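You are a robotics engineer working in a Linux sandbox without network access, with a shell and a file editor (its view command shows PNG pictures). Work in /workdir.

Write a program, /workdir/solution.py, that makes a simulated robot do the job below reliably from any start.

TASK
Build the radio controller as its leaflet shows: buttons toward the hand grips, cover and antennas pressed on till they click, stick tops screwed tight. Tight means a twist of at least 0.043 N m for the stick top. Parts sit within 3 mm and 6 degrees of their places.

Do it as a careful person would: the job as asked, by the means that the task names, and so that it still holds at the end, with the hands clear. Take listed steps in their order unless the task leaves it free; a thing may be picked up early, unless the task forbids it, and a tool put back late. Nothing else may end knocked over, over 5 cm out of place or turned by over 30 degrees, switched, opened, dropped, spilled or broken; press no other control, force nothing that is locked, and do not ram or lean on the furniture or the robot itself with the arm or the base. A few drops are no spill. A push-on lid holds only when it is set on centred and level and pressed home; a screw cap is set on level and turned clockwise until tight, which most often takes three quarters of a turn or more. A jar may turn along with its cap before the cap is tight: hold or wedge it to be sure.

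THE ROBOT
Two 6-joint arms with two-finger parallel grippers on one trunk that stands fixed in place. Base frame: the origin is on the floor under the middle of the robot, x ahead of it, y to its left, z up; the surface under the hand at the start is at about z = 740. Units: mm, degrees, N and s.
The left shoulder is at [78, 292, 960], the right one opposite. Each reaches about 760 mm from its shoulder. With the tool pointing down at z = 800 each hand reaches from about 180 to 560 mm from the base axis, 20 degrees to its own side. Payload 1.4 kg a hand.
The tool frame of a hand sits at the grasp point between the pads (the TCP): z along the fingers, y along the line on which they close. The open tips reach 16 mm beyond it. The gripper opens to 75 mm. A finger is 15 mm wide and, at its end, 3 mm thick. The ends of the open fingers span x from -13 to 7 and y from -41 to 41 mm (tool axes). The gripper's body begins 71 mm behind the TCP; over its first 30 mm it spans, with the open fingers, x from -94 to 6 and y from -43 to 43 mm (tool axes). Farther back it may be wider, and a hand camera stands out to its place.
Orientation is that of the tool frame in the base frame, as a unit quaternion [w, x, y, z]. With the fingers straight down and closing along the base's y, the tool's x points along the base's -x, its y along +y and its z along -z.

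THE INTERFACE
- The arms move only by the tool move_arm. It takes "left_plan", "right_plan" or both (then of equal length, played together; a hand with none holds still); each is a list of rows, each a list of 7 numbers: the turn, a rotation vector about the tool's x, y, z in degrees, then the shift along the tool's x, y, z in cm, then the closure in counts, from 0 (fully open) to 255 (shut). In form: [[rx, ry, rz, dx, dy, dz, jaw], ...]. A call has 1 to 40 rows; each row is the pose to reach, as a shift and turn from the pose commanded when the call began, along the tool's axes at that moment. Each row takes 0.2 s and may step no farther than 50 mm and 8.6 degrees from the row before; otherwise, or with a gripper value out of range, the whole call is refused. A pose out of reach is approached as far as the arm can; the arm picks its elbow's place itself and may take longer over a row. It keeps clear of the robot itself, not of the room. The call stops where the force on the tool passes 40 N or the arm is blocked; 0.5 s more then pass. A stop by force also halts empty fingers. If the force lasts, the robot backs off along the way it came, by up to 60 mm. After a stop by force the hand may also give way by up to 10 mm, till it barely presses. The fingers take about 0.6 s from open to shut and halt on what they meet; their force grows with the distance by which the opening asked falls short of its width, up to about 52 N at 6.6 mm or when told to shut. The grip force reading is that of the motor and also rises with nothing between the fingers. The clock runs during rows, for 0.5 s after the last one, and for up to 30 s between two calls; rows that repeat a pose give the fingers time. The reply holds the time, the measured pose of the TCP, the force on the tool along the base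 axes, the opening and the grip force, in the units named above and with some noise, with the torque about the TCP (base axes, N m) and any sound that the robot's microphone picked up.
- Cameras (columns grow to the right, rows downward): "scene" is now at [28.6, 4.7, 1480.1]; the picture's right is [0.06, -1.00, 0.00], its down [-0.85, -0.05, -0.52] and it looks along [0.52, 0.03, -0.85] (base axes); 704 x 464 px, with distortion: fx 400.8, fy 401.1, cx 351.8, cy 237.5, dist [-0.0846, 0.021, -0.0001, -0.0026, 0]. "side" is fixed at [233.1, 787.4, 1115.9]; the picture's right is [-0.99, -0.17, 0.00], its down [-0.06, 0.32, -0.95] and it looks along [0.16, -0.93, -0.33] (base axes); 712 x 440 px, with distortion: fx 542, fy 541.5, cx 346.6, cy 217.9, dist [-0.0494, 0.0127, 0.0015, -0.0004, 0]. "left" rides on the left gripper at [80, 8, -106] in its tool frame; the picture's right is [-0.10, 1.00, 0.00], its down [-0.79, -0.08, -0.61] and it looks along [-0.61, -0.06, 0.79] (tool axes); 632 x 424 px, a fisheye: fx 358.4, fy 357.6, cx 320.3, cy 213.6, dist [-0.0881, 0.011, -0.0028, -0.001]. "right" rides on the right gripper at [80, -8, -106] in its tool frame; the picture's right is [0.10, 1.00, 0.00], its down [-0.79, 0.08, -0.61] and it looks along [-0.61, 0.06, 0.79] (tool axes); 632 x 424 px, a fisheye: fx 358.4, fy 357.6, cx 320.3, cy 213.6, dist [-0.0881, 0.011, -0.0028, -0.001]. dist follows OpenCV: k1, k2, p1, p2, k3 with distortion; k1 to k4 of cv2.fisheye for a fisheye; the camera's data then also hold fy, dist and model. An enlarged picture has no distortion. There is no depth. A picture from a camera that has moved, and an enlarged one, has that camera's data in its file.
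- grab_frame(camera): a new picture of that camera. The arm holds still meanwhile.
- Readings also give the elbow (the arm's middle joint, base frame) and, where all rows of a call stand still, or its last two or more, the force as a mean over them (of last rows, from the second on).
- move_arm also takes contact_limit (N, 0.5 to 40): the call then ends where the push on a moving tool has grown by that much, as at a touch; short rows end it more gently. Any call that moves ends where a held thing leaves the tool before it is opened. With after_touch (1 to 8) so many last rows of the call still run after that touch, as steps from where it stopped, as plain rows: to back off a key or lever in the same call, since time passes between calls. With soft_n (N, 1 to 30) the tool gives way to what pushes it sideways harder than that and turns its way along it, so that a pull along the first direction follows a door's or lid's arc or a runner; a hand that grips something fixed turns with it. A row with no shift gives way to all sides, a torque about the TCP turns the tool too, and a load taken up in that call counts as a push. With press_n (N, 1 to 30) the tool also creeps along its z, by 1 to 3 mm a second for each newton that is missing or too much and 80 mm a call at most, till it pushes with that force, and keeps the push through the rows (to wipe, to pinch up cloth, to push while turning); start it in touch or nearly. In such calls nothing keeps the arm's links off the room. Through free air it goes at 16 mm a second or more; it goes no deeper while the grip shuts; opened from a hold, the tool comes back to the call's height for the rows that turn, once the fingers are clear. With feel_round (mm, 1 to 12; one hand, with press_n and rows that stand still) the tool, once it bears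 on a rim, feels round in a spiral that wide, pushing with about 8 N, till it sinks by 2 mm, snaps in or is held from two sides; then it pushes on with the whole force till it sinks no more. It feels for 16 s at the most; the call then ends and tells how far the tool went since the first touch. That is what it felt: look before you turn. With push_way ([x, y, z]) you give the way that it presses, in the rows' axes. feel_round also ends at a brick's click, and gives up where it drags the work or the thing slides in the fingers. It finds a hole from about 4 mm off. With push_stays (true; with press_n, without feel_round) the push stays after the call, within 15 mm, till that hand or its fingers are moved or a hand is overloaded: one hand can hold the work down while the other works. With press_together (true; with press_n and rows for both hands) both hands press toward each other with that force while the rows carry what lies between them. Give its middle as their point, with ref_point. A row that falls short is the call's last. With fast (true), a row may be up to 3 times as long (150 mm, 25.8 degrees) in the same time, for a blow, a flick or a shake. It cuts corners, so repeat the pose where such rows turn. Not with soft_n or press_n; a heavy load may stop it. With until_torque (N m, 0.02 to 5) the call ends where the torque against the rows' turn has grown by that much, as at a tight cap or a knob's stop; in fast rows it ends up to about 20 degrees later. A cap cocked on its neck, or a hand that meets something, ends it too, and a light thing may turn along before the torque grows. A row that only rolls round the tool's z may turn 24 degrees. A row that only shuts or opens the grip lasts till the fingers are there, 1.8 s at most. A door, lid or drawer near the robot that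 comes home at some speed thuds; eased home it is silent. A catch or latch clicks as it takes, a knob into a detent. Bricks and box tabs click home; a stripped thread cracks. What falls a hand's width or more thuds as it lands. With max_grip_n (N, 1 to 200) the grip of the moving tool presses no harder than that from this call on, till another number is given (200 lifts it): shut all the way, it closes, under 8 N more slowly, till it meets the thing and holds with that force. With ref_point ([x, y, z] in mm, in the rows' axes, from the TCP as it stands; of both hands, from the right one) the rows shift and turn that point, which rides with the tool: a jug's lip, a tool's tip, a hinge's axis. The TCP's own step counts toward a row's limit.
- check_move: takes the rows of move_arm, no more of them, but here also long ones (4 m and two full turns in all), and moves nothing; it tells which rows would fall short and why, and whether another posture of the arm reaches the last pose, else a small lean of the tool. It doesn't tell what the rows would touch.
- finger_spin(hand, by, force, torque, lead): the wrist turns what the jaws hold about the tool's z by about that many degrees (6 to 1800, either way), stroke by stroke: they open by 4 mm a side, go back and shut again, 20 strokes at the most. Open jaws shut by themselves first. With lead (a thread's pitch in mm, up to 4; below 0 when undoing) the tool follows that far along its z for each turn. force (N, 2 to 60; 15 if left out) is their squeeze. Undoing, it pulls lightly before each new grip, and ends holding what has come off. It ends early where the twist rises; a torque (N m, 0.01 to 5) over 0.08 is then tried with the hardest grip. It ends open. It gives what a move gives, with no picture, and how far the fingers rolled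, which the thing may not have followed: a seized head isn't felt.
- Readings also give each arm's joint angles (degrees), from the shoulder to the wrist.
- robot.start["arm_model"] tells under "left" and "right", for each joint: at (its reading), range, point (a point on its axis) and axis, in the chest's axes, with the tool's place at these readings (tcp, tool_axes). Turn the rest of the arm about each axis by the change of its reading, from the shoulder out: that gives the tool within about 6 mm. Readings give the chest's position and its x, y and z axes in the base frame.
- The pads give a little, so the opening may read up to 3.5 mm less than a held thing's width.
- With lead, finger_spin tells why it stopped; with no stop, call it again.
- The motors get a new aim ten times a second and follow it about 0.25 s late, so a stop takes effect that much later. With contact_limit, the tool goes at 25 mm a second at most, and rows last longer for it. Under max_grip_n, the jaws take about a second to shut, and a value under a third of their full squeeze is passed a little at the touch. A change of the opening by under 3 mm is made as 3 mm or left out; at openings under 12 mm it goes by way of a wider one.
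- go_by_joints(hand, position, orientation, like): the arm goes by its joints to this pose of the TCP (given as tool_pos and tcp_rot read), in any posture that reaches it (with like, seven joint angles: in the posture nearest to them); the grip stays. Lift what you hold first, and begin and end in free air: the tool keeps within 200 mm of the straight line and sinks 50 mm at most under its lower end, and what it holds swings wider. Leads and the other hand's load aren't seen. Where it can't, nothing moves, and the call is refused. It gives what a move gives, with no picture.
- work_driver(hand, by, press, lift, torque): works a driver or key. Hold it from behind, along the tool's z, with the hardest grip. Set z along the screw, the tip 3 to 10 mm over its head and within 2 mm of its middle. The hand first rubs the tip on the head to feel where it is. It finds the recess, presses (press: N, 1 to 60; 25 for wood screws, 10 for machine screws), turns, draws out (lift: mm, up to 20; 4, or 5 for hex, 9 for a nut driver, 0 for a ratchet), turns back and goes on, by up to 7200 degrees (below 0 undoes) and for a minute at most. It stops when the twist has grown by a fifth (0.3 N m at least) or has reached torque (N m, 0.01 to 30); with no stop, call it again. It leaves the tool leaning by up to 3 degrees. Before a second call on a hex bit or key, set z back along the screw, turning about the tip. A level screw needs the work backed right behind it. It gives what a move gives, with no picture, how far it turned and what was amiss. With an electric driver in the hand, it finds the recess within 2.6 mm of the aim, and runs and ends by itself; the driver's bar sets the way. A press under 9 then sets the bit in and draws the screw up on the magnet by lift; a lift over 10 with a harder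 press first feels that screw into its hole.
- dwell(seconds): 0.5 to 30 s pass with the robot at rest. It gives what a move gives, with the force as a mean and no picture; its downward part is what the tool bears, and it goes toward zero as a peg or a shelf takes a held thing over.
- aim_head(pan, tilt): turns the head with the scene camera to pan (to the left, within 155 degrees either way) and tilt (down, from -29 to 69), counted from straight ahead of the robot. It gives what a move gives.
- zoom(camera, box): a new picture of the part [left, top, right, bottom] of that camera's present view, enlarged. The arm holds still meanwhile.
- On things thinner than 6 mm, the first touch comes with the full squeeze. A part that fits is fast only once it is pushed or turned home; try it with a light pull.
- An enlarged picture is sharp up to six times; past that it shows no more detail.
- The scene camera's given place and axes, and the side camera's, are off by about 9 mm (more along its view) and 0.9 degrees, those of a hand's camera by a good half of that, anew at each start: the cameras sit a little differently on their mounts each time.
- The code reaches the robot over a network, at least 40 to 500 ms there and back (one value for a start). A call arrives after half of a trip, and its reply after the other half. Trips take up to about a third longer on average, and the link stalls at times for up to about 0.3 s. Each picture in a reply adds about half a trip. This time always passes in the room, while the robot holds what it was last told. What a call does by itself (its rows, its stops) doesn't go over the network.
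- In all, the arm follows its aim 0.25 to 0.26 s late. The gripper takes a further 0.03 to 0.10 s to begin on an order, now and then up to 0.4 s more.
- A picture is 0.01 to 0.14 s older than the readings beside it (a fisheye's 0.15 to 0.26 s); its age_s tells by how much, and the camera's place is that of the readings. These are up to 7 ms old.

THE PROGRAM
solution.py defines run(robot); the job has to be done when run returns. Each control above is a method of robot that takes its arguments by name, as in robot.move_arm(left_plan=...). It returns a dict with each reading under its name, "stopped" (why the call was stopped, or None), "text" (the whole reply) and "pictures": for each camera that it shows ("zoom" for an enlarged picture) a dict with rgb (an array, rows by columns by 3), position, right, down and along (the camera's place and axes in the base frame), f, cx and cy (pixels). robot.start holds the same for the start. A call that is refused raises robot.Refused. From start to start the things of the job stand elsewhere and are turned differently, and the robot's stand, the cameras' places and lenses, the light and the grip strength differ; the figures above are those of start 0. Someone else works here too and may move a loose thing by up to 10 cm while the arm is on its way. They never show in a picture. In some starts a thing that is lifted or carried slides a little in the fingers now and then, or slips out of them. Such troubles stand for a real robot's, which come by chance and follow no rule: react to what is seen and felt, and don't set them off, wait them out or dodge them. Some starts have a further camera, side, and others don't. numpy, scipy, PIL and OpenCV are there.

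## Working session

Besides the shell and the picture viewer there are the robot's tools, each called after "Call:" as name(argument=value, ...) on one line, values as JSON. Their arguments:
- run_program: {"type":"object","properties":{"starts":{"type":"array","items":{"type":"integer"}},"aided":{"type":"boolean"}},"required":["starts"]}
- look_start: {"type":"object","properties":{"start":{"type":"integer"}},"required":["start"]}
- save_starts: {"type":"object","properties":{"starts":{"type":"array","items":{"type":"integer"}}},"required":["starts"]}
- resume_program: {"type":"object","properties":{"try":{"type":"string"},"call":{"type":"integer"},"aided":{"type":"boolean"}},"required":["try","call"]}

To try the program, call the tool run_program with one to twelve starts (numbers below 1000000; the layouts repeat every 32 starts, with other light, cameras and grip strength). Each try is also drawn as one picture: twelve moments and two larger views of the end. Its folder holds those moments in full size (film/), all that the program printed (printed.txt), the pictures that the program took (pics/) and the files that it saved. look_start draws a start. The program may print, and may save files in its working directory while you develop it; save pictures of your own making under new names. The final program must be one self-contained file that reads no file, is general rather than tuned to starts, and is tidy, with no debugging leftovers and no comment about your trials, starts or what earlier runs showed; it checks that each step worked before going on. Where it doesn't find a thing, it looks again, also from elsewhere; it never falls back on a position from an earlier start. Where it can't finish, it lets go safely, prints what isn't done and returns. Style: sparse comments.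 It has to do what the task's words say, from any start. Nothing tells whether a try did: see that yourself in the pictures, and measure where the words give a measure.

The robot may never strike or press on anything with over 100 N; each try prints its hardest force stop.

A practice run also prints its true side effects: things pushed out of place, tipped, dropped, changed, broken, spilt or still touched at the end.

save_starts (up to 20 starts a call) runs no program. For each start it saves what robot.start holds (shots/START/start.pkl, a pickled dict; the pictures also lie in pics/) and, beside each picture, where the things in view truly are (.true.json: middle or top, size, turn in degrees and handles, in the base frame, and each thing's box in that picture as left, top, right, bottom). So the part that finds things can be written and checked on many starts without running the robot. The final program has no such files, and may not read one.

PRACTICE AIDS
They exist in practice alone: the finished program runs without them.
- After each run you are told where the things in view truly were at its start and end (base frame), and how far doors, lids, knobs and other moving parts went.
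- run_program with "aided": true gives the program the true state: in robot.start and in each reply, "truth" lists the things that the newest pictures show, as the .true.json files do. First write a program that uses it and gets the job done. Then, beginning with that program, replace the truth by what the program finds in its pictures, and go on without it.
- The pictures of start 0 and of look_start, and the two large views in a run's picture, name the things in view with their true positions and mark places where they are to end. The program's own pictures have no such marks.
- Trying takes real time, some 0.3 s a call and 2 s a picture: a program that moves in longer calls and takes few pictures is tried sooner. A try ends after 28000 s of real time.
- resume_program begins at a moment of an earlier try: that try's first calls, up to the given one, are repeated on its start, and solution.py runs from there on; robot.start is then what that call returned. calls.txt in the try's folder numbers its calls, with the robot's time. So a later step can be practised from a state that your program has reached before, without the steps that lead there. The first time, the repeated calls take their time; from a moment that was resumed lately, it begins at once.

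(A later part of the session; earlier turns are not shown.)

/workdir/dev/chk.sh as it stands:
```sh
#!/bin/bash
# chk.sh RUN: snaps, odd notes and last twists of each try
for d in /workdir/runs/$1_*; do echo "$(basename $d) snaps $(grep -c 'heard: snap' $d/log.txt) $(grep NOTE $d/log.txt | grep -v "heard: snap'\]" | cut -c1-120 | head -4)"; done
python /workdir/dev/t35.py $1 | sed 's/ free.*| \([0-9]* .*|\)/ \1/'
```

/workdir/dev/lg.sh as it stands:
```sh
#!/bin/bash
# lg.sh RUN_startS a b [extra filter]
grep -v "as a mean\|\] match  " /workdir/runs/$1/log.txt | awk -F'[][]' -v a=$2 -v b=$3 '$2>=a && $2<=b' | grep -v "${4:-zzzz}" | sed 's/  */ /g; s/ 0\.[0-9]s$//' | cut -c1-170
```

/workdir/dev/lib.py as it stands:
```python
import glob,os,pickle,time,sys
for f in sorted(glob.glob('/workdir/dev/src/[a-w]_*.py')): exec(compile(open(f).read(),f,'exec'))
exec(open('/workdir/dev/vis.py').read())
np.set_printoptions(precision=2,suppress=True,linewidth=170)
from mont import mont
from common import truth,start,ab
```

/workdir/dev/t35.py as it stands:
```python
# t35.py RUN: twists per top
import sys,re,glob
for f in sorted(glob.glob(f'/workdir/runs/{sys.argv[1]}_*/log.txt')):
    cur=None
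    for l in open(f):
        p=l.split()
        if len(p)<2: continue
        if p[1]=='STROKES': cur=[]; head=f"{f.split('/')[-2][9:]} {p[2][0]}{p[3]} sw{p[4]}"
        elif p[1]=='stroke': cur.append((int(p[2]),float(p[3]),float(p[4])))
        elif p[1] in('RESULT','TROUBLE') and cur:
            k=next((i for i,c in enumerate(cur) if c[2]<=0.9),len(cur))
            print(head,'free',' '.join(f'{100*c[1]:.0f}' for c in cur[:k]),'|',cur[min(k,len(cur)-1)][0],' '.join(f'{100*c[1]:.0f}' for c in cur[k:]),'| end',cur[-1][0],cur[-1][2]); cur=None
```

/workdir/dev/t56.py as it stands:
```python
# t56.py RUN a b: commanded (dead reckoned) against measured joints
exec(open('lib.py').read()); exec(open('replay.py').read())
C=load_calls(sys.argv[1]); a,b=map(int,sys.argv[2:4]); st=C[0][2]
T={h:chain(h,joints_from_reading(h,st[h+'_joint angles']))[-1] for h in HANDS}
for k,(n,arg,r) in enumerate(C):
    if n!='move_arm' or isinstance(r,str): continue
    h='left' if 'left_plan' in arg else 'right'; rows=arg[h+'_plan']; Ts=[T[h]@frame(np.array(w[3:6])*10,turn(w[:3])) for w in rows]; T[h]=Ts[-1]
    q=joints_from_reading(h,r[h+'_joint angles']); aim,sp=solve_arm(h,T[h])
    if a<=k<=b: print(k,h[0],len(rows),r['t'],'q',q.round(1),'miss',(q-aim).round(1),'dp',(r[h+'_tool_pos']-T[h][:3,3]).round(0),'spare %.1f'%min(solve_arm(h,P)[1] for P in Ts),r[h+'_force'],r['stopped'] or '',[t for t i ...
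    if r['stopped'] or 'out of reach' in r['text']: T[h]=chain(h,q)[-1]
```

Call:
run_program(starts=[221,223,226,231,235,236,244,245,249,250,251,281])

```text
start 221: the program ran to its end; ended at 1119 s after 642 calls; force stops 0; side effects: none; picture: runs/028_start221/film.png
truly, at the start (base frame, mm): controller shell middle [488.0, 35.0, 752.0], turned -22.0 degrees; red stick gimbal middle [437.0, 216.0, 762.0], turned -103.0 degrees; blue stick gimbal middle [384.0, 272.0, 762.0], turned 158.0 degrees; yellow controller battery middle [482.0, -138.0, 750.0], turned -119.0 degrees; orange radio module middle [571.0, -154.0, 753.0], turned -44.0 degrees; stick top middle [645.0, -186.0, 749.0], turned 122.0 degrees; stick top middle [522.0, -264.0, 749.0], turned 123.0 degrees; white face cover middle [354.0, -41.0, 747.0], turned 146.0 degrees; black rod antenna middle [671.0, -9.0, 790.0], turned -63.0 degrees; black rod antenna middle [695.0, -57.0, 790.0], turned -63.0 degrees; brass thumb nut middle [267.0, 423.0, 746.0], turned -45.0 degrees; radio controller leaflet middle [663.0, 216.0, 873.0], turned -44.0 degrees; brass thumb nut middle [313.0, 469.0, 746.0], turned -45.0 degrees
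truly, at the end (base frame, mm): controller shell middle [487.0, 35.0, 752.0], turned -24.0 degrees; red stick gimbal middle [446.0, 56.0, 767.0], turned -114.0 degrees; blue stick gimbal middle [531.0, 20.0, 767.0], turned 155.0 degrees; yellow controller battery middle [488.0, 38.0, 755.0], turned -23.0 degrees; orange radio module middle [506.0, 77.0, 758.0], turned -24.0 degrees; stick top middle [446.0, 56.0, 790.0], turned -90.0 degrees; stick top middle [531.0, 20.0, 790.0], turned -164.0 degrees; white face cover middle [488.0, 38.0, 763.0], turned -24.0 degrees; black rod antenna middle [456.0, 99.0, 798.0], turned 11.0 degrees; black rod antenna middle [555.0, 56.0, 798.0], turned -48.0 degrees; brass thumb nut middle [267.0, 423.0, 746.0], turned -45.0 degrees; brass thumb nut middle [313.0, 469.0, 746.0], turned -45.0 degrees; red dust cap middle [366.0, 522.0, 747.0], turned -45.0 degrees; orange cell grid middle [186.0, 518.0, 744.0], turned -45.0 degrees; blue contact board middle [264.0, 596.0, 744.0], turned -45.0 degrees; grey pack lid middle [327.0, 660.0, 748.0], turned -45.0 degrees
The controller is built.

start 223: the program ran to its end; ended at 992 s after 578 calls; force stops 0; side effects: none; picture: runs/028_start223/film.png
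truly, at the start (base frame, mm): controller shell middle [471.0, -176.0, 752.0], turned 98.0 degrees; red stick gimbal middle [300.0, -49.0, 762.0], turned 8.0 degrees; blue stick gimbal middle [447.0, 36.0, 762.0], turned -70.0 degrees; yellow controller battery middle [295.0, -336.0, 750.0], turned -42.0 degrees; orange radio module middle [236.0, -236.0, 753.0], turned 105.0 degrees; stick top middle [238.0, -57.0, 749.0], turned 84.0 degrees; stick top middle [427.0, -455.0, 749.0], turned 142.0 degrees; white face cover middle [324.0, -209.0, 747.0], turned 91.0 degrees; black rod antenna middle [444.0, -326.0, 790.0], turned -121.0 degrees; black rod antenna middle [417.0, -372.0, 790.0], turned -121.0 degrees; antenna peg strip middle [430.0, -349.0, 748.0], turned -121.0 degrees; radio controller leaflet middle [688.0, -89.0, 873.0], turned -94.0 degrees; brass thumb nut middle [538.0, 260.0, 746.0], turned -90.0 degrees
truly, at the end (base frame, mm): controller shell middle [471.0, -176.0, 752.0], turned 98.0 degrees; red stick gimbal middle [474.0, -222.0, 767.0], turned 7.0 degrees; blue stick gimbal middle [462.0, -131.0, 767.0], turned 6.0 degrees; yellow controller battery middle [468.0, -176.0, 755.0], turned -82.0 degrees; orange radio module middle [426.0, -182.0, 758.0], turned -82.0 degrees; stick top middle [462.0, -131.0, 790.0], turned -141.0 degrees; stick top middle [474.0, -222.0, 790.0], turned 50.0 degrees; white face cover middle [468.0, -176.0, 763.0], turned 98.0 degrees; black rod antenna middle [433.0, -236.0, 798.0], turned 135.0 degrees; black rod antenna middle [418.0, -129.0, 798.0], turned -91.0 degrees; antenna peg strip middle [430.0, -349.0, 748.0], turned -121.0 degrees; brass thumb nut middle [538.0, 260.0, 746.0], turned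 -90.0 degrees; orange cell grid middle [548.0, 385.0, 744.0], turned -90.0 degrees; brass thumb nut middle [603.0, 260.0, 746.0], turned -90.0 degrees
red gimbal: things have been moved
The controller is built.

start 226: the program ran to its end; ended at 1086 s after 590 calls; force stops 0; side effects: none; picture: runs/028_start226/film.png
truly, at the start (base frame, mm): controller shell middle [382.0, 137.0, 752.0], turned -70.0 degrees; red stick gimbal middle [183.0, 129.0, 762.0], turned -53.0 degrees; blue stick gimbal middle [196.0, 226.0, 762.0], turned -28.0 degrees; yellow controller battery middle [415.0, -112.0, 750.0], turned -76.0 degrees; orange radio module middle [593.0, 86.0, 753.0], turned 123.0 degrees; stick top middle [414.0, -15.0, 749.0], turned 177.0 degrees; stick top middle [489.0, -62.0, 749.0], turned -64.0 degrees; white face cover middle [286.0, 30.0, 747.0], turned -48.0 degrees; black rod antenna middle [508.0, 64.0, 790.0], turned -45.0 degrees; black rod antenna middle [546.0, 26.0, 790.0], turned -45.0 degrees; radio controller leaflet middle [571.0, 346.0, 873.0], turned -35.0 degrees; antenna peg strip middle [527.0, 45.0, 748.0], turned -45.0 degrees; brass thumb nut middle [161.0, 529.0, 746.0], turned -45.0 degrees
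truly, at the end (base frame, mm): controller shell middle [382.0, 137.0, 752.0], turned -70.0 degrees; red stick gimbal middle [370.0, 181.0, 767.0], turned -162.0 degrees; blue stick gimbal middle [400.0, 94.0, 767.0], turned -72.0 degrees; yellow controller battery middle [385.0, 137.0, 755.0], turned -70.0 degrees; orange radio module middle [425.0, 152.0, 758.0], turned 110.0 degrees; stick top middle [370.0, 181.0, 790.0], turned -155.0 degrees; stick top middle [400.0, 94.0, 790.0], turned 100.0 degrees; white face cover middle [385.0, 138.0, 763.0], turned -71.0 degrees; black rod antenna middle [407.0, 203.0, 798.0], turned 120.0 degrees; black rod antenna middle [444.0, 101.0, 798.0], turned -46.0 degrees; brass thumb nut middle [161.0, 529.0, 746.0], turned -45.0 degrees; brass thumb nut middle [207.0, 575.0, 746.0], turned -45.0 degrees; radio controller leaflet middle [571.0, 346.0, 873.0], turned -35.0 degrees; red dust cap middle [260.0, 628.0, 747.0], turned -45.0 degrees; orange cell grid middle [80.0, 624.0, 744.0], turned -45.0 degrees; blue contact board middle [157.0, 702.0, 744.0], turned -45.0 degrees
red gimbal: the left arm is held back by something
The controller is built.

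start 231: the program ran to its end; ended at 1067 s after 632 calls; force stops 0; side effects: none; picture: runs/028_start231/film.png
truly, at the start (base frame, mm): controller shell middle [487.0, 36.0, 752.0], turned 28.0 degrees; red stick gimbal middle [414.0, 156.0, 762.0], turned 45.0 degrees; blue stick gimbal middle [292.0, 152.0, 762.0], turned 47.0 degrees; yellow controller battery middle [512.0, -125.0, 750.0], turned 80.0 degrees; orange radio module middle [732.0, -102.0, 753.0], turned 157.0 degrees; stick top middle [686.0, -28.0, 749.0], turned -15.0 degrees; stick top middle [512.0, -230.0, 749.0], turned 118.0 degrees; white face cover middle [348.0, -58.0, 747.0], turned -49.0 degrees; black rod antenna middle [589.0, -61.0, 790.0], turned -33.0 degrees; black rod antenna middle [634.0, -91.0, 790.0], turned -33.0 degrees; antenna peg strip middle [612.0, -76.0, 748.0], turned -33.0 degrees; radio controller leaflet middle [682.0, 209.0, 873.0], turned -35.0 degrees; brass thumb nut middle [267.0, 423.0, 746.0], turned -45.0 degrees; brass thumb nut middle [313.0, 469.0, 746.0], turned -45.0 degrees
truly, at the end (base frame, mm): controller shell middle [485.0, 38.0, 752.0], turned 25.0 degrees; red stick gimbal middle [442.0, 21.0, 767.0], turned 115.0 degrees; blue stick gimbal middle [525.0, 60.0, 767.0], turned 114.0 degrees; yellow controller battery middle [484.0, 40.0, 755.0], turned 26.0 degrees; orange radio module middle [466.0, 79.0, 758.0], turned -155.0 degrees; stick top middle [442.0, 21.0, 790.0], turned -63.0 degrees; stick top middle [525.0, 60.0, 790.0], turned 129.0 degrees; white face cover middle [483.0, 41.0, 763.0], turned 25.0 degrees; black rod antenna middle [416.0, 57.0, 798.0], turned -18.0 degrees; black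 rod antenna middle [514.0, 102.0, 798.0], turned -33.0 degrees; brass thumb nut middle [267.0, 423.0, 746.0], turned -45.0 degrees; brass thumb nut middle [313.0, 469.0, 746.0], turned -45.0 degrees; red dust cap middle [366.0, 522.0, 747.0], turned -45.0 degrees; blue contact board middle [264.0, 596.0, 744.0], turned -45.0 degrees; grey pack lid middle [327.0, 660.0, 748.0], turned -45.0 degrees
The controller is built.

start 235: the program ran to its end; ended at 1018 s after 556 calls; force stops 0; side effects: none; picture: runs/028_start235/film.png
truly, at the start (base frame, mm): controller shell middle [427.0, 155.0, 752.0], turned -43.0 degrees; red stick gimbal middle [311.0, 334.0, 762.0], turned 44.0 degrees; blue stick gimbal middle [258.0, 157.0, 762.0], turned 30.0 degrees; yellow controller battery middle [512.0, 64.0, 750.0], turned 123.0 degrees; orange radio module middle [483.0, 238.0, 753.0], turned 139.0 degrees; stick top middle [593.0, -28.0, 749.0], turned 37.0 degrees; stick top middle [403.0, -61.0, 749.0], turned 64.0 degrees; white face cover middle [327.0, 47.0, 747.0], turned -52.0 degrees; black rod antenna middle [606.0, 55.0, 790.0], turned -39.0 degrees; black rod antenna middle [648.0, 21.0, 790.0], turned -39.0 degrees; radio controller leaflet middle [595.0, 387.0, 873.0], turned -35.0 degrees; brass thumb nut middle [232.0, 529.0, 746.0], turned -45.0 degrees; brass thumb nut middle [278.0, 575.0, 746.0], turned -45.0 degrees; antenna peg strip middle [627.0, 38.0, 748.0], turned -39.0 degrees; red dust cap middle [331.0, 628.0, 747.0], turned -45.0 degrees
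truly, at the end (base frame, mm): controller shell middle [427.0, 156.0, 752.0], turned -43.0 degrees; red stick gimbal middle [395.0, 189.0, 767.0], turned 46.0 degrees; blue stick gimbal middle [463.0, 127.0, 767.0], turned 136.0 degrees; yellow controller battery middle [429.0, 158.0, 755.0], turned 138.0 degrees; orange radio module middle [458.0, 189.0, 758.0], turned 137.0 degrees; stick top middle [463.0, 127.0, 790.0], turned 50.0 degrees; stick top middle [395.0, 189.0, 790.0], turned 34.0 degrees; white face cover middle [429.0, 158.0, 763.0], turned -43.0 degrees; black rod antenna middle [419.0, 226.0, 798.0], turned -38.0 degrees; black rod antenna middle [498.0, 153.0, 798.0], turned -54.0 degrees; brass thumb nut middle [232.0, 529.0, 746.0], turned -45.0 degrees; brass thumb nut middle [278.0, 575.0, 746.0], turned -45.0 degrees; radio controller leaflet middle [595.0, 387.0, 873.0], turned -35.0 degrees; red dust cap middle [331.0, 628.0, 747.0], turned -45.0 degrees; orange cell grid middle [150.0, 624.0, 744.0], turned -45.0 degrees; blue contact board middle [228.0, 702.0, 744.0], turned -45.0 degrees
The controller is built.

start 236: the program ran to its end; ended at 1330 s after 664 calls; force stops 0; side effects: none; picture: runs/028_start236/film.png
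truly, at the start (base frame, mm): controller shell middle [491.0, 45.0, 752.0], turned -24.0 degrees; red stick gimbal middle [374.0, 340.0, 762.0], turned 1.0 degrees; blue stick gimbal middle [394.0, 230.0, 762.0], turned -84.0 degrees; yellow controller battery middle [703.0, 0.0, 750.0], turned 47.0 degrees; orange radio module middle [558.0, -212.0, 753.0], turned 114.0 degrees; stick top middle [318.0, 16.0, 749.0], turned 132.0 degrees; stick top middle [407.0, -49.0, 749.0], turned 171.0 degrees; white face cover middle [594.0, -142.0, 747.0], turned 140.0 degrees; black rod antenna middle [645.0, -27.0, 790.0], turned -44.0 degrees; black rod antenna middle [684.0, -65.0, 790.0], turned -44.0 degrees; brass thumb nut middle [303.0, 458.0, 746.0], turned -45.0 degrees; radio controller leaflet middle [680.0, 254.0, 873.0], turned -37.0 degrees; antenna peg strip middle [665.0, -46.0, 748.0], turned -44.0 degrees; brass thumb nut middle [349.0, 504.0, 746.0], turned -45.0 degrees
truly, at the end (base frame, mm): controller shell middle [490.0, 48.0, 752.0], turned -27.0 degrees; red stick gimbal middle [450.0, 71.0, 767.0], turned -117.0 degrees; blue stick gimbal middle [533.0, 29.0, 767.0], turned 152.0 degrees; yellow controller battery middle [492.0, 50.0, 755.0], turned -27.0 degrees; orange radio module middle [511.0, 88.0, 758.0], turned 153.0 degrees; stick top middle [533.0, 29.0, 790.0], turned 160.0 degrees; stick top middle [450.0, 71.0, 790.0], turned 48.0 degrees; white face cover middle [492.0, 50.0, 763.0], turned -27.0 degrees; black rod antenna middle [463.0, 113.0, 798.0], turned 16.0 degrees; black rod antenna middle [559.0, 64.0, 798.0], turned -178.0 degrees; brass thumb nut middle [303.0, 458.0, 746.0], turned -45.0 degrees; orange cell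 grid middle [221.0, 554.0, 744.0], turned -45.0 degrees; red dust cap middle [402.0, 557.0, 747.0], turned -45.0 degrees; blue contact board middle [299.0, 631.0, 744.0], turned -45.0 degrees; grey pack lid middle [363.0, 695.0, 748.0], turned -45.0 degrees; radio controller leaflet middle [680.0, 254.0, 873.0], turned -37.0 degrees
The controller is built.

start 244: the program ran to its end; ended at 1059 s after 624 calls; force stops 0; side effects: none; picture: runs/028_start244/film.png
truly, at the start (base frame, mm): controller shell middle [434.0, 64.0, 752.0], turned 131.0 degrees; red stick gimbal middle [229.0, 58.0, 762.0], turned 68.0 degrees; blue stick gimbal middle [301.0, 173.0, 762.0], turned -30.0 degrees; yellow controller battery middle [500.0, -148.0, 750.0], turned 148.0 degrees; orange radio module middle [592.0, 52.0, 753.0], turned 129.0 degrees; stick top middle [565.0, -209.0, 749.0], turned 51.0 degrees; stick top middle [721.0, -22.0, 749.0], turned 169.0 degrees; white face cover middle [320.0, -22.0, 747.0], turned -47.0 degrees; black rod antenna middle [505.0, -53.0, 790.0], turned -19.0 degrees; black rod antenna middle [556.0, -71.0, 790.0], turned -19.0 degrees; antenna peg strip middle [531.0, -62.0, 748.0], turned -19.0 degrees; radio controller leaflet middle [595.0, 283.0, 873.0], turned -51.0 degrees; brass thumb nut middle [232.0, 458.0, 746.0], turned -45.0 degrees; brass thumb nut middle [278.0, 504.0, 746.0], turned -45.0 degrees
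truly, at the end (base frame, mm): controller shell middle [435.0, 64.0, 752.0], turned 131.0 degrees; red stick gimbal middle [462.0, 27.0, 767.0], turned -51.0 degrees; blue stick gimbal middle [403.0, 97.0, 767.0], turned -141.0 degrees; orange radio module middle [400.0, 34.0, 758.0], turned 131.0 degrees; stick top middle [462.0, 27.0, 790.0], turned 154.0 degrees; stick top middle [403.0, 97.0, 790.0], turned -24.0 degrees; white face cover middle [432.0, 62.0, 763.0], turned 131.0 degrees; black rod antenna middle [435.0, -7.0, 798.0], turned -4.0 degrees; black rod antenna middle [365.0, 75.0, 798.0], turned -139.0 degrees; brass thumb nut middle [232.0, 458.0, 746.0], turned -45.0 degrees; brass thumb nut middle [278.0, 504.0, 746.0], turned -45.0 degrees; red dust cap middle [331.0, 557.0, 747.0], turned -45.0 degrees; orange cell grid middle [150.0, 554.0, 744.0], turned -45.0 degrees; radio controller leaflet middle [595.0, 283.0, 873.0], turned -51.0 degrees; blue contact board middle [228.0, 632.0, 744.0], turned -45.0 degrees; antenna peg strip middle [531.0, -62.0, 748.0], turned -19.0 degrees
The controller is built.

start 245: the program ran to its end; ended at 1037 s after 620 calls; force stops 0; side effects: none; picture: runs/028_start245/film.png
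truly, at the start (base frame, mm): controller shell middle [398.0, 147.0, 752.0], turned -54.0 degrees; red stick gimbal middle [199.0, 166.0, 762.0], turned 10.0 degrees; blue stick gimbal middle [233.0, 336.0, 762.0], turned -37.0 degrees; yellow controller battery middle [480.0, -35.0, 750.0], turned 84.0 degrees; orange radio module middle [428.0, -130.0, 753.0], turned -113.0 degrees; stick top middle [595.0, -39.0, 749.0], turned 125.0 degrees; stick top middle [526.0, -161.0, 749.0], turned 145.0 degrees; white face cover middle [334.0, -42.0, 747.0], turned 116.0 degrees; black rod antenna middle [489.0, 53.0, 790.0], turned -42.0 degrees; black rod antenna middle [529.0, 17.0, 790.0], turned -42.0 degrees; radio controller leaflet middle [640.0, 266.0, 873.0], turned -57.0 degrees; antenna peg strip middle [509.0, 35.0, 748.0], turned -42.0 degrees; brass thumb nut middle [196.0, 494.0, 746.0], turned -45.0 degrees; brass thumb nut middle [242.0, 540.0, 746.0], turned -45.0 degrees; red dust cap middle [295.0, 593.0, 747.0], turned -45.0 degrees
truly, at the end (base frame, mm): controller shell middle [398.0, 147.0, 752.0], turned -54.0 degrees; red stick gimbal middle [373.0, 186.0, 767.0], turned -146.0 degrees; blue stick gimbal middle [427.0, 111.0, 767.0], turned -56.0 degrees; yellow controller battery middle [400.0, 149.0, 755.0], turned 126.0 degrees; orange radio module middle [435.0, 174.0, 758.0], turned 126.0 degrees; stick top middle [373.0, 186.0, 790.0], turned 155.0 degrees; stick top middle [427.0, 111.0, 790.0], turned 174.0 degrees; white face cover middle [400.0, 149.0, 763.0], turned -54.0 degrees; black rod antenna middle [404.0, 218.0, 798.0], turned 33.0 degrees; black rod antenna middle [467.0, 130.0, 798.0], turned 168.0 degrees;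 brass thumb nut middle [196.0, 494.0, 746.0], turned -45.0 degrees; brass thumb nut middle [242.0, 540.0, 746.0], turned -45.0 degrees; red dust cap middle [295.0, 593.0, 747.0], turned -45.0 degrees; orange cell grid middle [115.0, 589.0, 744.0], turned -45.0 degrees; blue contact board middle [193.0, 667.0, 744.0], turned -45.0 degrees; radio controller leaflet middle [640.0, 266.0, 873.0], turned -57.0 degrees
The controller is built.

start 249: the program ran to its end; ended at 1195 s after 602 calls; force stops 0; side effects: none; picture: runs/028_start249/film.png
truly, at the start (base frame, mm): controller shell middle [400.0, 120.0, 752.0], turned 179.0 degrees; red stick gimbal middle [280.0, 205.0, 762.0], turned -114.0 degrees; blue stick gimbal middle [260.0, 318.0, 762.0], turned 69.0 degrees; yellow controller battery middle [483.0, -186.0, 750.0], turned 12.0 degrees; orange radio module middle [431.0, -79.0, 753.0], turned -4.0 degrees; stick top middle [497.0, 15.0, 749.0], turned 111.0 degrees; stick top middle [479.0, -102.0, 749.0], turned 159.0 degrees; white face cover middle [301.0, -17.0, 747.0], turned -40.0 degrees; black rod antenna middle [580.0, 85.0, 790.0], turned -66.0 degrees; black rod antenna middle [602.0, 36.0, 790.0], turned -66.0 degrees; radio controller leaflet middle [638.0, 245.0, 873.0], turned -41.0 degrees; brass thumb nut middle [196.0, 494.0, 746.0], turned -45.0 degrees; antenna peg strip middle [591.0, 61.0, 748.0], turned -66.0 degrees; brass thumb nut middle [242.0, 540.0, 746.0], turned -45.0 degrees; red dust cap middle [295.0, 593.0, 747.0], turned -45.0 degrees
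truly, at the end (base frame, mm): controller shell middle [399.0, 120.0, 752.0], turned 179.0 degrees; red stick gimbal middle [445.0, 116.0, 767.0], turned -2.0 degrees; blue stick gimbal middle [353.0, 118.0, 767.0], turned -2.0 degrees; yellow controller battery middle [399.0, 117.0, 755.0], turned -1.0 degrees; orange radio module middle [399.0, 74.0, 758.0], turned -1.0 degrees; stick top middle [445.0, 116.0, 790.0], turned -11.0 degrees; stick top middle [353.0, 118.0, 790.0], turned -60.0 degrees; white face cover middle [399.0, 117.0, 763.0], turned 179.0 degrees; black rod antenna middle [452.0, 73.0, 798.0], turned -34.0 degrees; black rod antenna middle [344.0, 75.0, 798.0], turned -50.0 degrees; brass thumb nut middle [196.0, 494.0, 746.0], turned -45.0 degrees; brass thumb nut middle [242.0, 540.0, 746.0], turned -45.0 degrees; red dust cap middle [295.0, 593.0, 747.0], turned -45.0 degrees; orange cell grid middle [115.0, 589.0, 744.0], turned -45.0 degrees; blue contact board middle [193.0, 667.0, 744.0], turned -45.0 degrees; radio controller leaflet middle [638.0, 245.0, 873.0], turned -41.0 degrees
battery: right arm: stopped in row 9 (right hand): the held thing left the tool
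The controller is built.

start 250: the program ran to its end; ended at 1263 s after 673 calls; force stops 0; side effects: none; picture: runs/028_start250/film.png
truly, at the start (base frame, mm): controller shell middle [434.0, 168.0, 752.0], turned -44.0 degrees; red stick gimbal middle [225.0, 276.0, 762.0], turned 69.0 degrees; blue stick gimbal middle [675.0, 44.0, 762.0], turned -175.0 degrees; yellow controller battery middle [510.0, -92.0, 750.0], turned -77.0 degrees; orange radio module middle [467.0, -56.0, 753.0], turned -151.0 degrees; stick top middle [274.0, 130.0, 749.0], turned -131.0 degrees; stick top middle [552.0, -154.0, 749.0], turned -22.0 degrees; white face cover middle [391.0, 52.0, 747.0], turned -51.0 degrees; black rod antenna middle [580.0, 24.0, 790.0], turned -40.0 degrees; black rod antenna middle [621.0, -11.0, 790.0], turned -40.0 degrees; radio controller leaflet middle [591.0, 343.0, 873.0], turned -49.0 degrees; antenna peg strip middle [601.0, 7.0, 748.0], turned -40.0 degrees
truly, at the end (base frame, mm): controller shell middle [434.0, 168.0, 752.0], turned -44.0 degrees; red stick gimbal middle [403.0, 203.0, 767.0], turned -45.0 degrees; blue stick gimbal middle [469.0, 139.0, 767.0], turned 45.0 degrees; yellow controller battery middle [436.0, 171.0, 755.0], turned -44.0 degrees; orange radio module middle [466.0, 201.0, 758.0], turned -44.0 degrees; stick top middle [403.0, 203.0, 790.0], turned -119.0 degrees; stick top middle [469.0, 139.0, 790.0], turned 81.0 degrees; white face cover middle [436.0, 171.0, 763.0], turned -44.0 degrees; black rod antenna middle [505.0, 164.0, 798.0], turned -10.0 degrees; black rod antenna middle [427.0, 239.0, 798.0], turned -54.0 degrees; brass thumb nut middle [232.0, 529.0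, 746.0], turned -45.0 degrees; brass thumb nut middle [278.0, 575.0, 746.0], turned -45.0 degrees; radio controller leaflet middle [591.0, 343.0, 873.0], turned -49.0 degrees; red dust cap middle [331.0, 628.0, 747.0], turned -45.0 degrees; orange cell grid middle [150.0, 624.0, 744.0], turned -45.0 degrees; blue contact board middle [228.0, 702.0, 744.0], turned -45.0 degrees
radio module: things have been moved
The controller is built.

start 251: the program ran to its end; ended at 1143 s after 698 calls; force stops 0; side effects: none; picture: runs/028_start251/film.png
truly, at the start (base frame, mm): controller shell middle [520.0, 20.0, 752.0], turned -92.0 degrees; red stick gimbal middle [416.0, 144.0, 762.0], turned 127.0 degrees; blue stick gimbal middle [355.0, 223.0, 762.0], turned 168.0 degrees; yellow controller battery middle [544.0, -171.0, 750.0], turned 96.0 degrees; orange radio module middle [304.0, 16.0, 753.0], turned -66.0 degrees; stick top middle [634.0, -110.0, 749.0], turned 46.0 degrees; stick top middle [545.0, -241.0, 749.0], turned 42.0 degrees; white face cover middle [416.0, -100.0, 747.0], turned -45.0 degrees; black rod antenna middle [696.0, -66.0, 790.0], turned -27.0 degrees; black rod antenna middle [744.0, -91.0, 790.0], turned -27.0 degrees; brass thumb nut middle [302.0, 388.0, 746.0], turned -45.0 degrees; radio controller leaflet middle [630.0, 239.0, 873.0], turned -48.0 degrees; brass thumb nut middle [348.0, 434.0, 746.0], turned -45.0 degrees; orange cell grid middle [221.0, 483.0, 744.0], turned -45.0 degrees; red dust cap middle [401.0, 487.0, 747.0], turned -45.0 degrees
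truly, at the end (base frame, mm): controller shell middle [518.0, 22.0, 752.0], turned -95.0 degrees; red stick gimbal middle [525.0, 67.0, 767.0], turned 174.0 degrees; blue stick gimbal middle [516.0, -24.0, 767.0], turned 84.0 degrees; yellow controller battery middle [521.0, 21.0, 755.0], turned 85.0 degrees; orange radio module middle [563.0, 17.0, 758.0], turned 84.0 degrees; stick top middle [525.0, 67.0, 790.0], turned 57.0 degrees; stick top middle [516.0, -24.0, 790.0], turned 69.0 degrees; white face cover middle [521.0, 21.0, 763.0], turned -96.0 degrees; black rod antenna middle [569.0, 71.0, 798.0], turned 33.0 degrees; black rod antenna middle [558.0, -37.0, 798.0], turned -11.0 degrees; red dust cap middle [401.0, 487.0, 747.0], turned -45.0 degrees; radio controller leaflet middle [630.0, 239.0, 873.0], turned -48.0 degrees
blue gimbal: things have been moved
The controller is built.

start 281: the program ran to its end; ended at 1019 s after 615 calls; force stops 0; side effects: none; picture: runs/028_start281/film.png
truly, at the start (base frame, mm): controller shell middle [400.0, 120.0, 752.0], turned 179.0 degrees; red stick gimbal middle [280.0, 205.0, 762.0], turned -114.0 degrees; blue stick gimbal middle [260.0, 318.0, 762.0], turned 69.0 degrees; yellow controller battery middle [483.0, -186.0, 750.0], turned 12.0 degrees; orange radio module middle [431.0, -79.0, 753.0], turned -4.0 degrees; stick top middle [497.0, 15.0, 749.0], turned 111.0 degrees; stick top middle [479.0, -102.0, 749.0], turned 159.0 degrees; white face cover middle [301.0, -17.0, 747.0], turned -40.0 degrees; black rod antenna middle [580.0, 85.0, 790.0], turned -66.0 degrees; black rod antenna middle [602.0, 36.0, 790.0], turned -66.0 degrees; radio controller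 leaflet middle [638.0, 245.0, 873.0], turned -41.0 degrees; antenna peg strip middle [591.0, 61.0, 748.0], turned -66.0 degrees; brass thumb nut middle [196.0, 494.0, 746.0], turned -45.0 degrees; brass thumb nut middle [242.0, 540.0, 746.0], turned -45.0 degrees; red dust cap middle [295.0, 593.0, 747.0], turned -45.0 degrees
truly, at the end (base frame, mm): controller shell middle [400.0, 121.0, 752.0], turned 179.0 degrees; red stick gimbal middle [446.0, 117.0, 767.0], turned -92.0 degrees; blue stick gimbal middle [354.0, 119.0, 767.0], turned -2.0 degrees; yellow controller battery middle [399.0, 118.0, 755.0], turned 179.0 degrees; orange radio module middle [399.0, 75.0, 758.0], turned -1.0 degrees; stick top middle [446.0, 117.0, 790.0], turned 169.0 degrees; stick top middle [354.0, 119.0, 790.0], turned -157.0 degrees; white face cover middle [400.0, 118.0, 763.0], turned 179.0 degrees; black rod antenna middle [453.0, 74.0, 798.0], turned -21.0 degrees; black rod antenna middle [345.0, 76.0, 798.0], turned -51.0 degrees; brass thumb nut middle [196.0, 494.0, 746.0], turned -45.0 degrees; brass thumb nut middle [242.0, 540.0, 746.0], turned -45.0 degrees; red dust cap middle [295.0, 593.0, 747.0], turned -45.0 degrees; orange cell grid middle [115.0, 589.0, 744.0], turned -45.0 degrees; blue contact board middle [193.0, 667.0, 744.0], turned -45.0 degrees; radio controller leaflet middle [638.0, 245.0, 873.0], turned -41.0 degrees
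battery: right arm: stopped in row 1 (right hand): the held thing left the tool
The controller is built.
```

```bash
cd /workdir/dev; ./chk.sh 028; grep -n "TROUBLE" ../runs/028_*/log.txt
```

```text
028_start221 snaps 3 
028_start223 snaps 3 
028_start226 snaps 3 
028_start231 snaps 3 
028_start235 snaps 3 
028_start236 snaps 3 
028_start244 snaps 3 
028_start245 snaps 3 
028_start249 snaps 3 [128] NOTE move_arm ['stopped in row 9 (right hand): the held thing left the tool; the commanded pose is now the measure
028_start250 snaps 3 
028_start251 snaps 3 
028_start281 snaps 3 [128] NOTE move_arm ['stopped in row 1 (right hand): the held thing left the tool; the commanded pose is now the measure
221 l0 sw210 1890 2 3 2 5 14 14 16 | end 2340 -0.25
221 l36 sw120 2040 2 5 14 18 | end 2265 0.44
223 r8 sw210 2100 2 6 9 4 11 7 12 7 8 11 10 | end 2850 0.37
223 r0 sw210 1890 -0 4 -2 2 11 11 14 | end 2340 0.02
226 l0 sw210 1680 0 3 1 4 2 4 2 10 15 11 | end 2355 -0.48
226 l8 sw210 1890 4 3 -0 4 11 11 12 | end 2340 -0.02
231 l8 sw210 1890 3 2 5 6 10 10 12 | end 2340 0.08
231 l30 sw150 1950 1 2 3 11 14 10 | end 2325 0.3
235 l0 sw210 1890 -1 -2 3 5 8 12 11 14 | end 2415 -0.3
235 l0 sw210 1680 2 1 6 2 3 9 9 12 | end 2340 -0.21
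236 l0 sw210 2100 2 7 13 12 11 | end 2400 0.3
236 l30 sw120 1920 6 2 2 4 14 14 12 | end 2370 0.3
244 l8 sw210 1890 2 5 3 6 16 13 | end 2265 0.14
244 l0 sw210 1680 5 2 4 4 4 3 2 11 16 17 | end 2355 -0.24
245 l0 sw210 2100 3 11 14 12 | end 2325 0.13
245 l8 sw210 1890 6 1 -0 4 15 14 13 | end 2340 -0.1
249 l0 sw210 1680 5 -0 3 4 6 2 1 11 8 10 | end 2355 -0.22
249 l0 sw210 1680 -0 4 6 4 1 1 4 5 13 10 14 | end 2430 -0.3
250 l0 sw210 1890 1 3 3 2 11 14 13 | end 2340 0.09
250 l0 sw210 1890 1 -0 5 4 16 20 | end 2265 -0.26
251 l30 sw150 2100 1 12 12 8 | end 2325 0.33
251 r30 sw150 1950 -1 6 3 11 16 | end 2250 0.3
281 l0 sw210 2100 -2 14 13 13 | end 2325 0.18
281 l0 sw210 1470 2 -0 2 -0 3 -1 1 2 3 5 19 16 | end 2295 -0.59
../runs/028_start223/log.txt:59:[44] TROUBLE things have been moved
../runs/028_start226/log.txt:70:[56] TROUBLE the left arm is held back by something
../runs/028_start249/log.txt:143:[128] TROUBLE right arm: stopped in row 9 (right hand): the held thing left the tool
../runs/028_start250/log.txt:222:[207] TROUBLE things have been moved
../runs/028_start251/log.txt:100:[88] TROUBLE things have been moved
../runs/028_start281/log.txt:145:[128] TROUBLE right arm: stopped in row 1 (right hand): the held thing left the tool
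```

```bash
cd /workdir/dev; ./lg.sh 028_start226 30 75 "identify"; OMP_NUM_THREADS=1 python t56.py 028_start226 44 66 | cut -c1-190
```

```text
[30] track shell e0.91 c0.96 seen2.10 [385.16 140.43 740.01] yaw -69.7 lean 0.0
[31] track cover e0.95 c1.00 seen1.41 [287.57 31.54 740. ] yaw -47.6 lean 0.0
[31] track leaflet e0.69 c0.79 seen0.77 [518.11 269.88 740.02] yaw -34.8 lean 1.3
[31] scan scene missing [] leaflet 1.06 1.5s
[33] track shell e0.86 c1.00 seen2.06 [385.87 140.14 740.02] yaw -69.7 lean 0.0
[34] track cover e0.86 c1.00 seen1.41 [288.29 31.31 739.98] yaw -47.7 lean 0.0
[34] scan left missing [] leaflet 1.06
[36] track shell e0.89 c1.00 seen1.10 [385.53 139.74 740.02] yaw -69.8 lean 0.0
[37] track cover e0.90 c1.00 seen1.41 [287.61 31.17 739.99] yaw -47.8 lean 0.0
[37] scan right missing [] leaflet 1.06
[38] scan scene missing [] leaflet 1.06
[39] scan scene missing [] leaflet 1.06
[39] plan red 8.4 1.8s
[39] PLAN take red left -24 40 8.037173501428562 -14 0 3.0 False
[39] route right to [ 272.5 -243.06 970. ] n12 top 1000
[41] route left to [198.28 136.3 824.53] n10 top 999
[46] track top e0.62 c1.00 seen1.00 [416.88 -13.37 739.99] yaw -0.0 lean 0.0
[46] scan left missing [] leaflet 1.06
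[47] track red e0.97 c0.98 seen0.92 [183.04 128.16 740. ] yaw 37.8 lean 0.0
[49] track red e0.95 c0.98 seen0.94 [182.8 127.63 740. ] yaw 37.8 lean 0.0
[51] track red e0.96 c0.99 seen0.87 [182.23 127.32 740. ] yaw 37.8 lean 0.0
[51] before grip [-1.31 1.01 0.26 -0.2 -0.23 0.08]
[54] track red e0.96 c0.99 seen0.87 [185.34 127.9 761.52] yaw 27.4 lean 0.5
[54] held [-3.92 0.2 -1.12 4.28 0.22 -9.48] 39.4 8.037173501428562
[54] plan red 5.0
[54] PLAN leave red False 4.9648069052201915 2.268013335911777 [373. -49. 740.]
[54] route left to [385.8 -41.85 788.46] n19 top 863
[56] TROUBLE the left arm is held back by something
[59] track red e0.94 c1.00 seen0.92 [422.6 -81.02 834.08] yaw 30.0 lean 13.6
[59] held [ 0.04 0.01 -0.09 0.05 0. -0.09] 39.4 1
[59] plan red 5.6
[59] PLAN leave red False 5.614022939380878 2.415441244278097 [373. -49. 740.]
[59] route left to [380.5 -36.4 788.56] n9 top 864
[63] track red e0.95 c1.00 seen0.92 [371.74 -49.05 759.93] yaw 59.9 lean 0.2
[69] track red e0.97 c1.00 seen1.00 [370.72 -46.52 740.01] yaw 59.4 lean 0.0
[70] scan scene missing [] leaflet 1.06
[70] plan red 1.6
[70] PLAN take red left -12 40 0 0 0 0.7 False
[70] route left to [370.34 -47.15 824.64] n7 top 931
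44 l 1 38.0 q [-27.6  15.8  44.  -48.7 -21.   52.3] miss [ 0.3 -0.2 -0.3  0.3  0.1 -0.2] dp [3. 1. 2.] spare 260.0 [-0.6, 0.4, 1.2]  
48 l 2 40.8 q [-27.5  19.1  43.8 -51.6 -20.9  51.8] miss [-0.  -0.5  0.3  0.1  0.5  0.2] dp [-0.  1.  0.] spare 256.8 [-1.0, 0.0, 0.8]  
50 l 6 43.3 q [-29.   26.5  47.8 -63.1 -21.3  53.2] miss [ 0.1 -0.2 -0.3  0.1  0.4 -0.2] dp [ 4. -0.  0.] spare 261.3 [-0.1, -0.8, -0.1]  
52 l 2 45.2 q [-29.   26.6  47.7 -63.  -21.6  53.2] miss [ 0.1 -0.1 -0.4  0.2  0.1 -0.2] dp [ 3. -1.  1.] spare 275.2 [1.2, -0.4, 0.3]  
53 l 5 47.0 q [-28.1  22.7  45.6 -57.1 -21.4  52.3] miss [ 0.   0.4  0.4 -0.7 -0.1  0.1] dp [-1.  0. -3.] spare 263.7 [0.5, -0.2, -1.2]  
55 l 5 50.7 q [-28.    9.8  40.  -38.9 -21.3  52. ] miss [-0.2  0.2  0.6 -0.8 -0.   0.1] dp [-2. -0. -3.] spare 241.2 [0.3, -0.2, -2.2]  
56 l 18 55.2 q [-35.3  66.7 -53.5 -12.6 -23.4  62.5] miss [ 0.2 -0.2  0.4 -8.2  0.6 -0.2] dp [ 25. -14.  -7.] spare 9.8 [-9.7, 6.0, -2.8]  
57 l 5 56.9 q [-35.1  67.1 -54.3 -13.1 -23.4  62.5] miss [ 0.2  0.3 -0.8 -0.6  0.1 -0. ] dp [ 5. -1. -0.] spare 9.9 [3.5, -1.9, -0.3]  
58 l 2 58.2 q [-35.   67.7 -58.3 -15.1 -23.3  62.4] miss [ 0.1 -0.1 -0.5 -5.2  0.2 -0.1] dp [ 18. -12.   2.] spare 6.7 [-7.8, 4.6, -1.8]  
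60 l 10 62.3 q [-33.4  42.8 -10.4 -37.1 -26.2  93. ] miss [-0.1  0.6 -0.9  0.   0.8 -0.3] dp [ 3. -1. -2.] spare 8.8 [-1.0, 0.0, -0.1]  
61 l 5 64.1 q [-33.6  49.8  -4.2 -49.8 -26.5  93.2] miss [ 0.  -0.4 -0.3  0.1  0.6 -0. ] dp [ 3. -0.  3.] spare 87.0 [-0.8, 0.3, 0.3]  
62 l 1 65.1 q [-33.6  49.8  -4.2 -49.8 -26.5  93.2] miss [ 0.  -0.4 -0.3  0.1  0.6 -0. ] dp [ 3. -0.  3.] spare 99.4 [0.1, 0.1, 0.0]  
64 l 6 67.6 q [-33.4  52.   -3.8 -51.7 -27.   92.9] miss [-0.  -0.9 -0.5  1.5  0.1 -0.1] dp [ 0. -0.  8.] spare 100.0 [-1.3, 1.0, 2.8]  
65 l 2 68.7 q [-33.6  52.   -3.6 -51.8 -27.1  92.8] miss [-0.1 -0.9 -0.5 -0.1 -0.9 -0.1] dp [ 4. -6. 11.] spare 101.3 [-2.3, 2.3, 4.8]  
66 l 5 70.5 q [-33.6  51.8  -3.6 -51.7 -27.2  92.8] miss [ 0.1 -0.2 -0.2  0.   0.2 -0. ] dp [ 2. -0.  2.] spare 100.7 [-1.0, 0.2, -0.5]  
```

```bash
cd /workdir/dev; ./lg.sh 028_start249 112 150 "identify"; OMP_NUM_THREADS=1 python t56.py 028_start249 120 130 | cut -c1-190; ./lg.sh 028_start281 118 140 "identify"; OMP_NUM_THREADS=1 python t56.py 028_start281 120 130 | cut -c1-190; grep -H "left the tool" ../runs/0[12]*/printed.txt | grep -v 022_ | cut -c1-90
```

```text
[114] route right to [ 482.81 -180.18 799.81] n19 top 970
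[118] scan right missing [] leaflet 1.57
[119] track battery e0.93 c1.00 seen1.00 [ 482.09 -185.38 740. ] yaw -78.5 lean 0.0
[121] track battery e0.89 c0.97 seen1.00 [ 482.02 -185.56 740. ] yaw -78.4 lean 0.0
[123] track battery e0.88 c0.67 seen1.00 [ 482.15 -186.17 740. ] yaw -78.4 lean 0.0
[123] before grip [ 0.61 -0.33 0.2 0.24 -0.14 0.12]
[126] track battery e0.90 c0.68 seen0.71 [ 481.21 -186.61 760.33] yaw -78.4 lean 0.3
[126] held [ 1.01 0. -0.03 0.05 -0.27 -0.07] 29.0 0
[126] plan battery 3.5 1.1s
[126] PLAN leave battery False 3.493486164519378 0.947321428457318 [404.5 24.5 740. ]
[126] route right to [397.26 24.5 787.87] n18 top 833
[128] NOTE move_arm ['stopped in row 9 (right hand): the held thing left the tool; the commanded pose is now the measured one']
[128] TROUBLE right arm: stopped in row 9 (right hand): the held thing left the tool
[132] any_pose battery [437.76 -41.74 765. ] e0.32 c0.43 seen0.81
[133] any_pose battery [470.81 -94.54 755. ] e0.96 c1.00 seen0.86 1.0s
[133] find_fallen scene battery True [469.27 -95.1 740. ] yaw 26.7 lean 0.0 2.0s
[133] scan scene missing [] leaflet 1.57 2.1s
[133] plan battery 1.8
[133] PLAN take battery right 23 46 0 0 0 0.4 False
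[133] route right to [467.45 -91.47 800.79] n10 top 844
[137] scan right missing [] leaflet 1.57
[138] track battery e0.97 c1.00 seen0.80 [469.32 -94.8 740. ] yaw -153.5 lean 0.0
[140] track battery e0.97 c1.00 seen0.78 [468.86 -93.57 740. ] yaw -153.4 lean 0.0
[142] track battery e0.90 c1.00 seen0.77 [468.7 -93.36 740. ] yaw -153.3 lean 0.0
[142] before grip [ 0.09 -0.66 0.61 0.15 0.11 -0.12]
[145] track battery e0.97 c0.99 seen0.70 [467.23 -93.64 759.84] yaw -153.5 lean 0.5
[145] held [ 0.18 -0.04 1.21 0.05 0.22 -0.11] 45.1 0
[145] plan battery 1.4
[145] PLAN leave battery True 1.409105810891642 1.409105810891642 [399.56 115.55 744.88]
[145] route right to [395.82 115.58 806.19] n16 top 848
[150] track shell e0.80 c1.00 seen1.08 [399.97 117.83 739.99] yaw 178.9 lean 0.0
[150] track battery e0.80 c1.00 seen0.79 [398.74 112.11 774.17] yaw -91.1 lean 0.7
[150] track blue e0.90 c1.00 seen0.88 [353.89 119.05 744.88] yaw -1.2 lean 0.0
[150] track red e0.59 c1.00 seen0.25 [445.95 116.99 744.77] yaw 88.8 lean 0.0
120 r 2 151.9 q [  24.7   54.7  -16.9  -25.1  -37.3 -110.3] miss [-0.  -0.5  0.1 -0.1  0.5  0. ] dp [1. 1. 2.] spare 67.0 [-0.1, -0.5, 0.7]  
122 r 2 154.0 q [  24.5   56.5  -16.4  -27.3  -37.3 -110.2] miss [ 0.1 -0.2 -0.3  0.4  0.1 -0.5] dp [1. 2. 3.] spare 69.0 [-0.1, 0.3, 1.3]  
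124 r 2 156.2 q [  24.5   56.4  -16.3  -27.5  -37.3 -109.9] miss [ 0.1 -0.3 -0.2  0.2  0.1 -0.2] dp [1. 2. 3.] spare 69.5 [0.7, 0.9, 1.2]  
125 r 5 158.1 q [  24.4   54.2  -17.2  -24.5  -37.2 -109.7] miss [-0.   0.4  0.7 -0.7  0.2  0. ] dp [-3. -0. -6.] spare 65.5 [0.0, 0.1, -1.0]  
127 r 4 161.8 q [  24.6   50.6  -20.8  -17.   -37.2 -109.7] miss [ 0.1  0.6  0.4 -0.3  0.1  0.2] dp [-2. -0. -6.] spare 58.4 [0.5, -0.5, -0.7]  
128 r 13 164.9 q [ 41.4  36.9   2.2 -53.9 -31.5 -66.4] miss [ -8.6   4.5 -10.4  19.7  -3.6 -22. ] dp [ 36. -64.  -1.] spare 63.6 [0.6, 0.5, -0.4] stopped in row 9 (right hand): the held thin
129 r 5 166.8 q [ 41.4  36.9   2.2 -53.9 -31.5 -66.4] miss [ 0.  0.  0. -0.  0.  0.] dp [-0. -0. -0.] spare 116.2 [0.5, 0.6, 0.1]  
130 r 2 168.2 q [ 41.3  36.    1.1 -51.5 -31.5 -66.3] miss [-0.   0.6  0.2  0.1 -0.  -0. ] dp [-1. -2. -5.] spare 112.6 [0.6, -0.2, -1.4]  
[118] scan right missing [] leaflet 1.14
[119] track battery e0.94 c1.00 seen1.00 [ 482.05 -185.58 740. ] yaw -78.4 lean 0.0
[121] track battery e0.90 c0.95 seen1.00 [ 482.01 -186.13 740. ] yaw -78.4 lean 0.0
[123] track battery e0.86 c0.69 seen1.00 [ 482.3 -187.04 740. ] yaw -78.4 lean 0.0
[123] before grip [ 0.05 -2.05 -0.87 0.05 -0.02 -0.03]
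[124] before grip [-0.21 -0.84 -0.81 -0.05 -0.07 -0.24]
[127] track battery e0.88 c0.91 seen0.78 [ 481.94 -186.56 753.44] yaw -77.9 lean 2.5
[127] held [-4.32 0.19 -6.84 1.14 -2.49 -0.86] 20.3 1
[127] plan battery 5.1
[127] PLAN leave battery False 5.107924003787414 2.561759223912289 [362.5 14. 740. ]
[127] route right to [358.5 7.44 796.5 ] n26 top 835
[128] NOTE move_arm ['stopped in row 1 (right hand): the held thing left the tool; the commanded pose is now the measured one']
[128] TROUBLE right arm: stopped in row 1 (right hand): the held thing left the tool
[132] any_pose battery [ 481.93 -186.26 764.62] e0.94 c1.00 seen1.00
[132] find_fallen scene battery True [ 485.28 -185.57 740. ] yaw 94.7 lean 0.0
[132] scan scene missing [] leaflet 1.14
[132] plan battery 5.6 2.3s
[132] PLAN take battery right 51 46 0 0 0 1.7 False
[132] route right to [ 478.04 -186.16 798.57] n18 top 821
[137] track top e0.84 c1.00 seen1.00 [ 479.05 -102.54 740. ] yaw -0.0 lean 0.0
[137] scan right missing [] leaflet 1.14
[138] track battery e0.91 c1.00 seen1.00 [ 485.49 -185.46 740.01] yaw -85.1 lean 0.0
[140] track battery e0.89 c1.00 seen1.00 [ 485.85 -186.46 740.01] yaw -85.1 lean 0.0
120 r 3 118.0 q [  24.8   55.   -17.   -24.8  -37.6 -110.4] miss [-0.  -0.1 -0.2  0.4  0.4  0.1] dp [-0.  0.  2.] spare 67.1 [-1.6, -0.4, 1.3]  
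122 r 2 119.3 q [  24.5   55.9  -15.5  -27.7  -37.4 -109.9] miss [ 0.1 -0.7  0.4  0.1 -0.  -0.1] dp [0. 0. 4.] spare 69.2 [-3.1, -0.4, 0.4]  
124 r 1 120.5 q [  24.4   56.1  -16.1  -27.5  -37.5 -109.5] miss [ 0.2 -0.6  0.5 -0.1  0.1  0. ] dp [-1.  2.  2.] spare 68.3 [-1.9, -1.0, 0.5]  
125 r 2 121.7 q [  24.4   56.1  -16.1  -27.6  -37.5 -109.4] miss [ 0.2 -0.6  0.5 -0.2  0.1  0.1] dp [-1.  2.  2.] spare 68.3 [-0.7, 0.1, -0.8]  
126 r 5 123.4 q [  24.5   54.2  -17.4  -24.1  -37.5 -109.4] miss [0.1 0.7 0.1 0.  0.1 0.1] dp [-3. -0. -5.] spare 66.4 [-0.1, -0.9, -0.3]  
128 r 4 125.3 q [  24.6   54.2  -17.6  -23.8  -37.5 -109.5] miss [ 0.2  4.2  3.6 -7.2  0.1 -0.1] dp [ -2.   1. -48.] spare 58.3 [-2.3, -1.4, -1.7] stopped in row 1 (right hand): the held thi
129 r 5 126.9 q [  24.6   54.2  -17.6  -23.9  -37.5 -109.4] miss [ 0.   0.   0.  -0.1  0.   0.1] dp [ 0. -0. -0.] spare 66.1 [-0.3, -0.2, -0.8]  
130 r 5 128.6 q [  24.5   51.5  -19.9  -19.2  -37.5 -109.2] miss [-0.   0.2  0.1 -0.2  0.   0.1] dp [-0. -0. -3.] spare 60.8 [-1.9, 0.2, -0.3]  
../runs/017_start3/printed.txt:battery: the left arm stopped: stopped in row 5 (left hand)
../runs/017_start9/printed.txt:blue gimbal: the left arm stopped: stopped in row 5 (left h
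../runs/017_start9/printed.txt:cover: the left arm stopped: stopped in row 11 (left hand):
../runs/017_start9/printed.txt:top of the red stick: the left arm stopped: stopped in row 
../runs/018_start1/printed.txt:cover: right arm: stopped in row 5 (right hand): the held t
../runs/018_start12/printed.txt:top of the red stick: left arm: stopped in row 27 (left ha
../runs/018_start14/printed.txt:top of the red stick: left arm: stopped in row 21 (left ha
../runs/018_start18/printed.txt:top of the red stick: left arm: stopped in row 20 (left ha
../runs/018_start26/printed.txt:top of the red stick: left arm: stopped in row 25 (left ha
../runs/018_start3/printed.txt:top of the blue stick: left arm: stopped in row 19 (left ha
../runs/018_start5/printed.txt:top of the red stick: left arm: stopped in row 27 (left han
../runs/018_start5/printed.txt:top of the blue stick: left arm: stopped in row 17 (left ha
../runs/018_start7/printed.txt:top of the red stick: left arm: stopped in row 26 (left han
../runs/019_start21/printed.txt:battery: left arm: stopped in row 5 (left hand): the held 
../runs/019_start24/printed.txt:battery: left arm: stopped in row 6 (left hand): the held 
../runs/019_start24/printed.txt:battery: left arm: stopped in row 2 (left hand): the held 
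../runs/020_start15/printed.txt:battery: right arm: stopped in row 4 (right hand): the hel
../runs/020_start3/printed.txt:battery: right arm: stopped in row 8 (right hand): the held
../runs/020_start9/printed.txt:cover: left arm: stopped in row 5 (left hand): the held thi
../runs/025_start208/printed.txt:battery: left arm: stopped in row 5 (left hand): the held
../runs/025_start209/printed.txt:red gimbal: left arm: stopped in row 5 (left hand): the h
../runs/028_start249/printed.txt:battery: right arm: stopped in row 9 (right hand): the he
../runs/028_start281/printed.txt:battery: right arm: stopped in row 1 (right hand): the he
```

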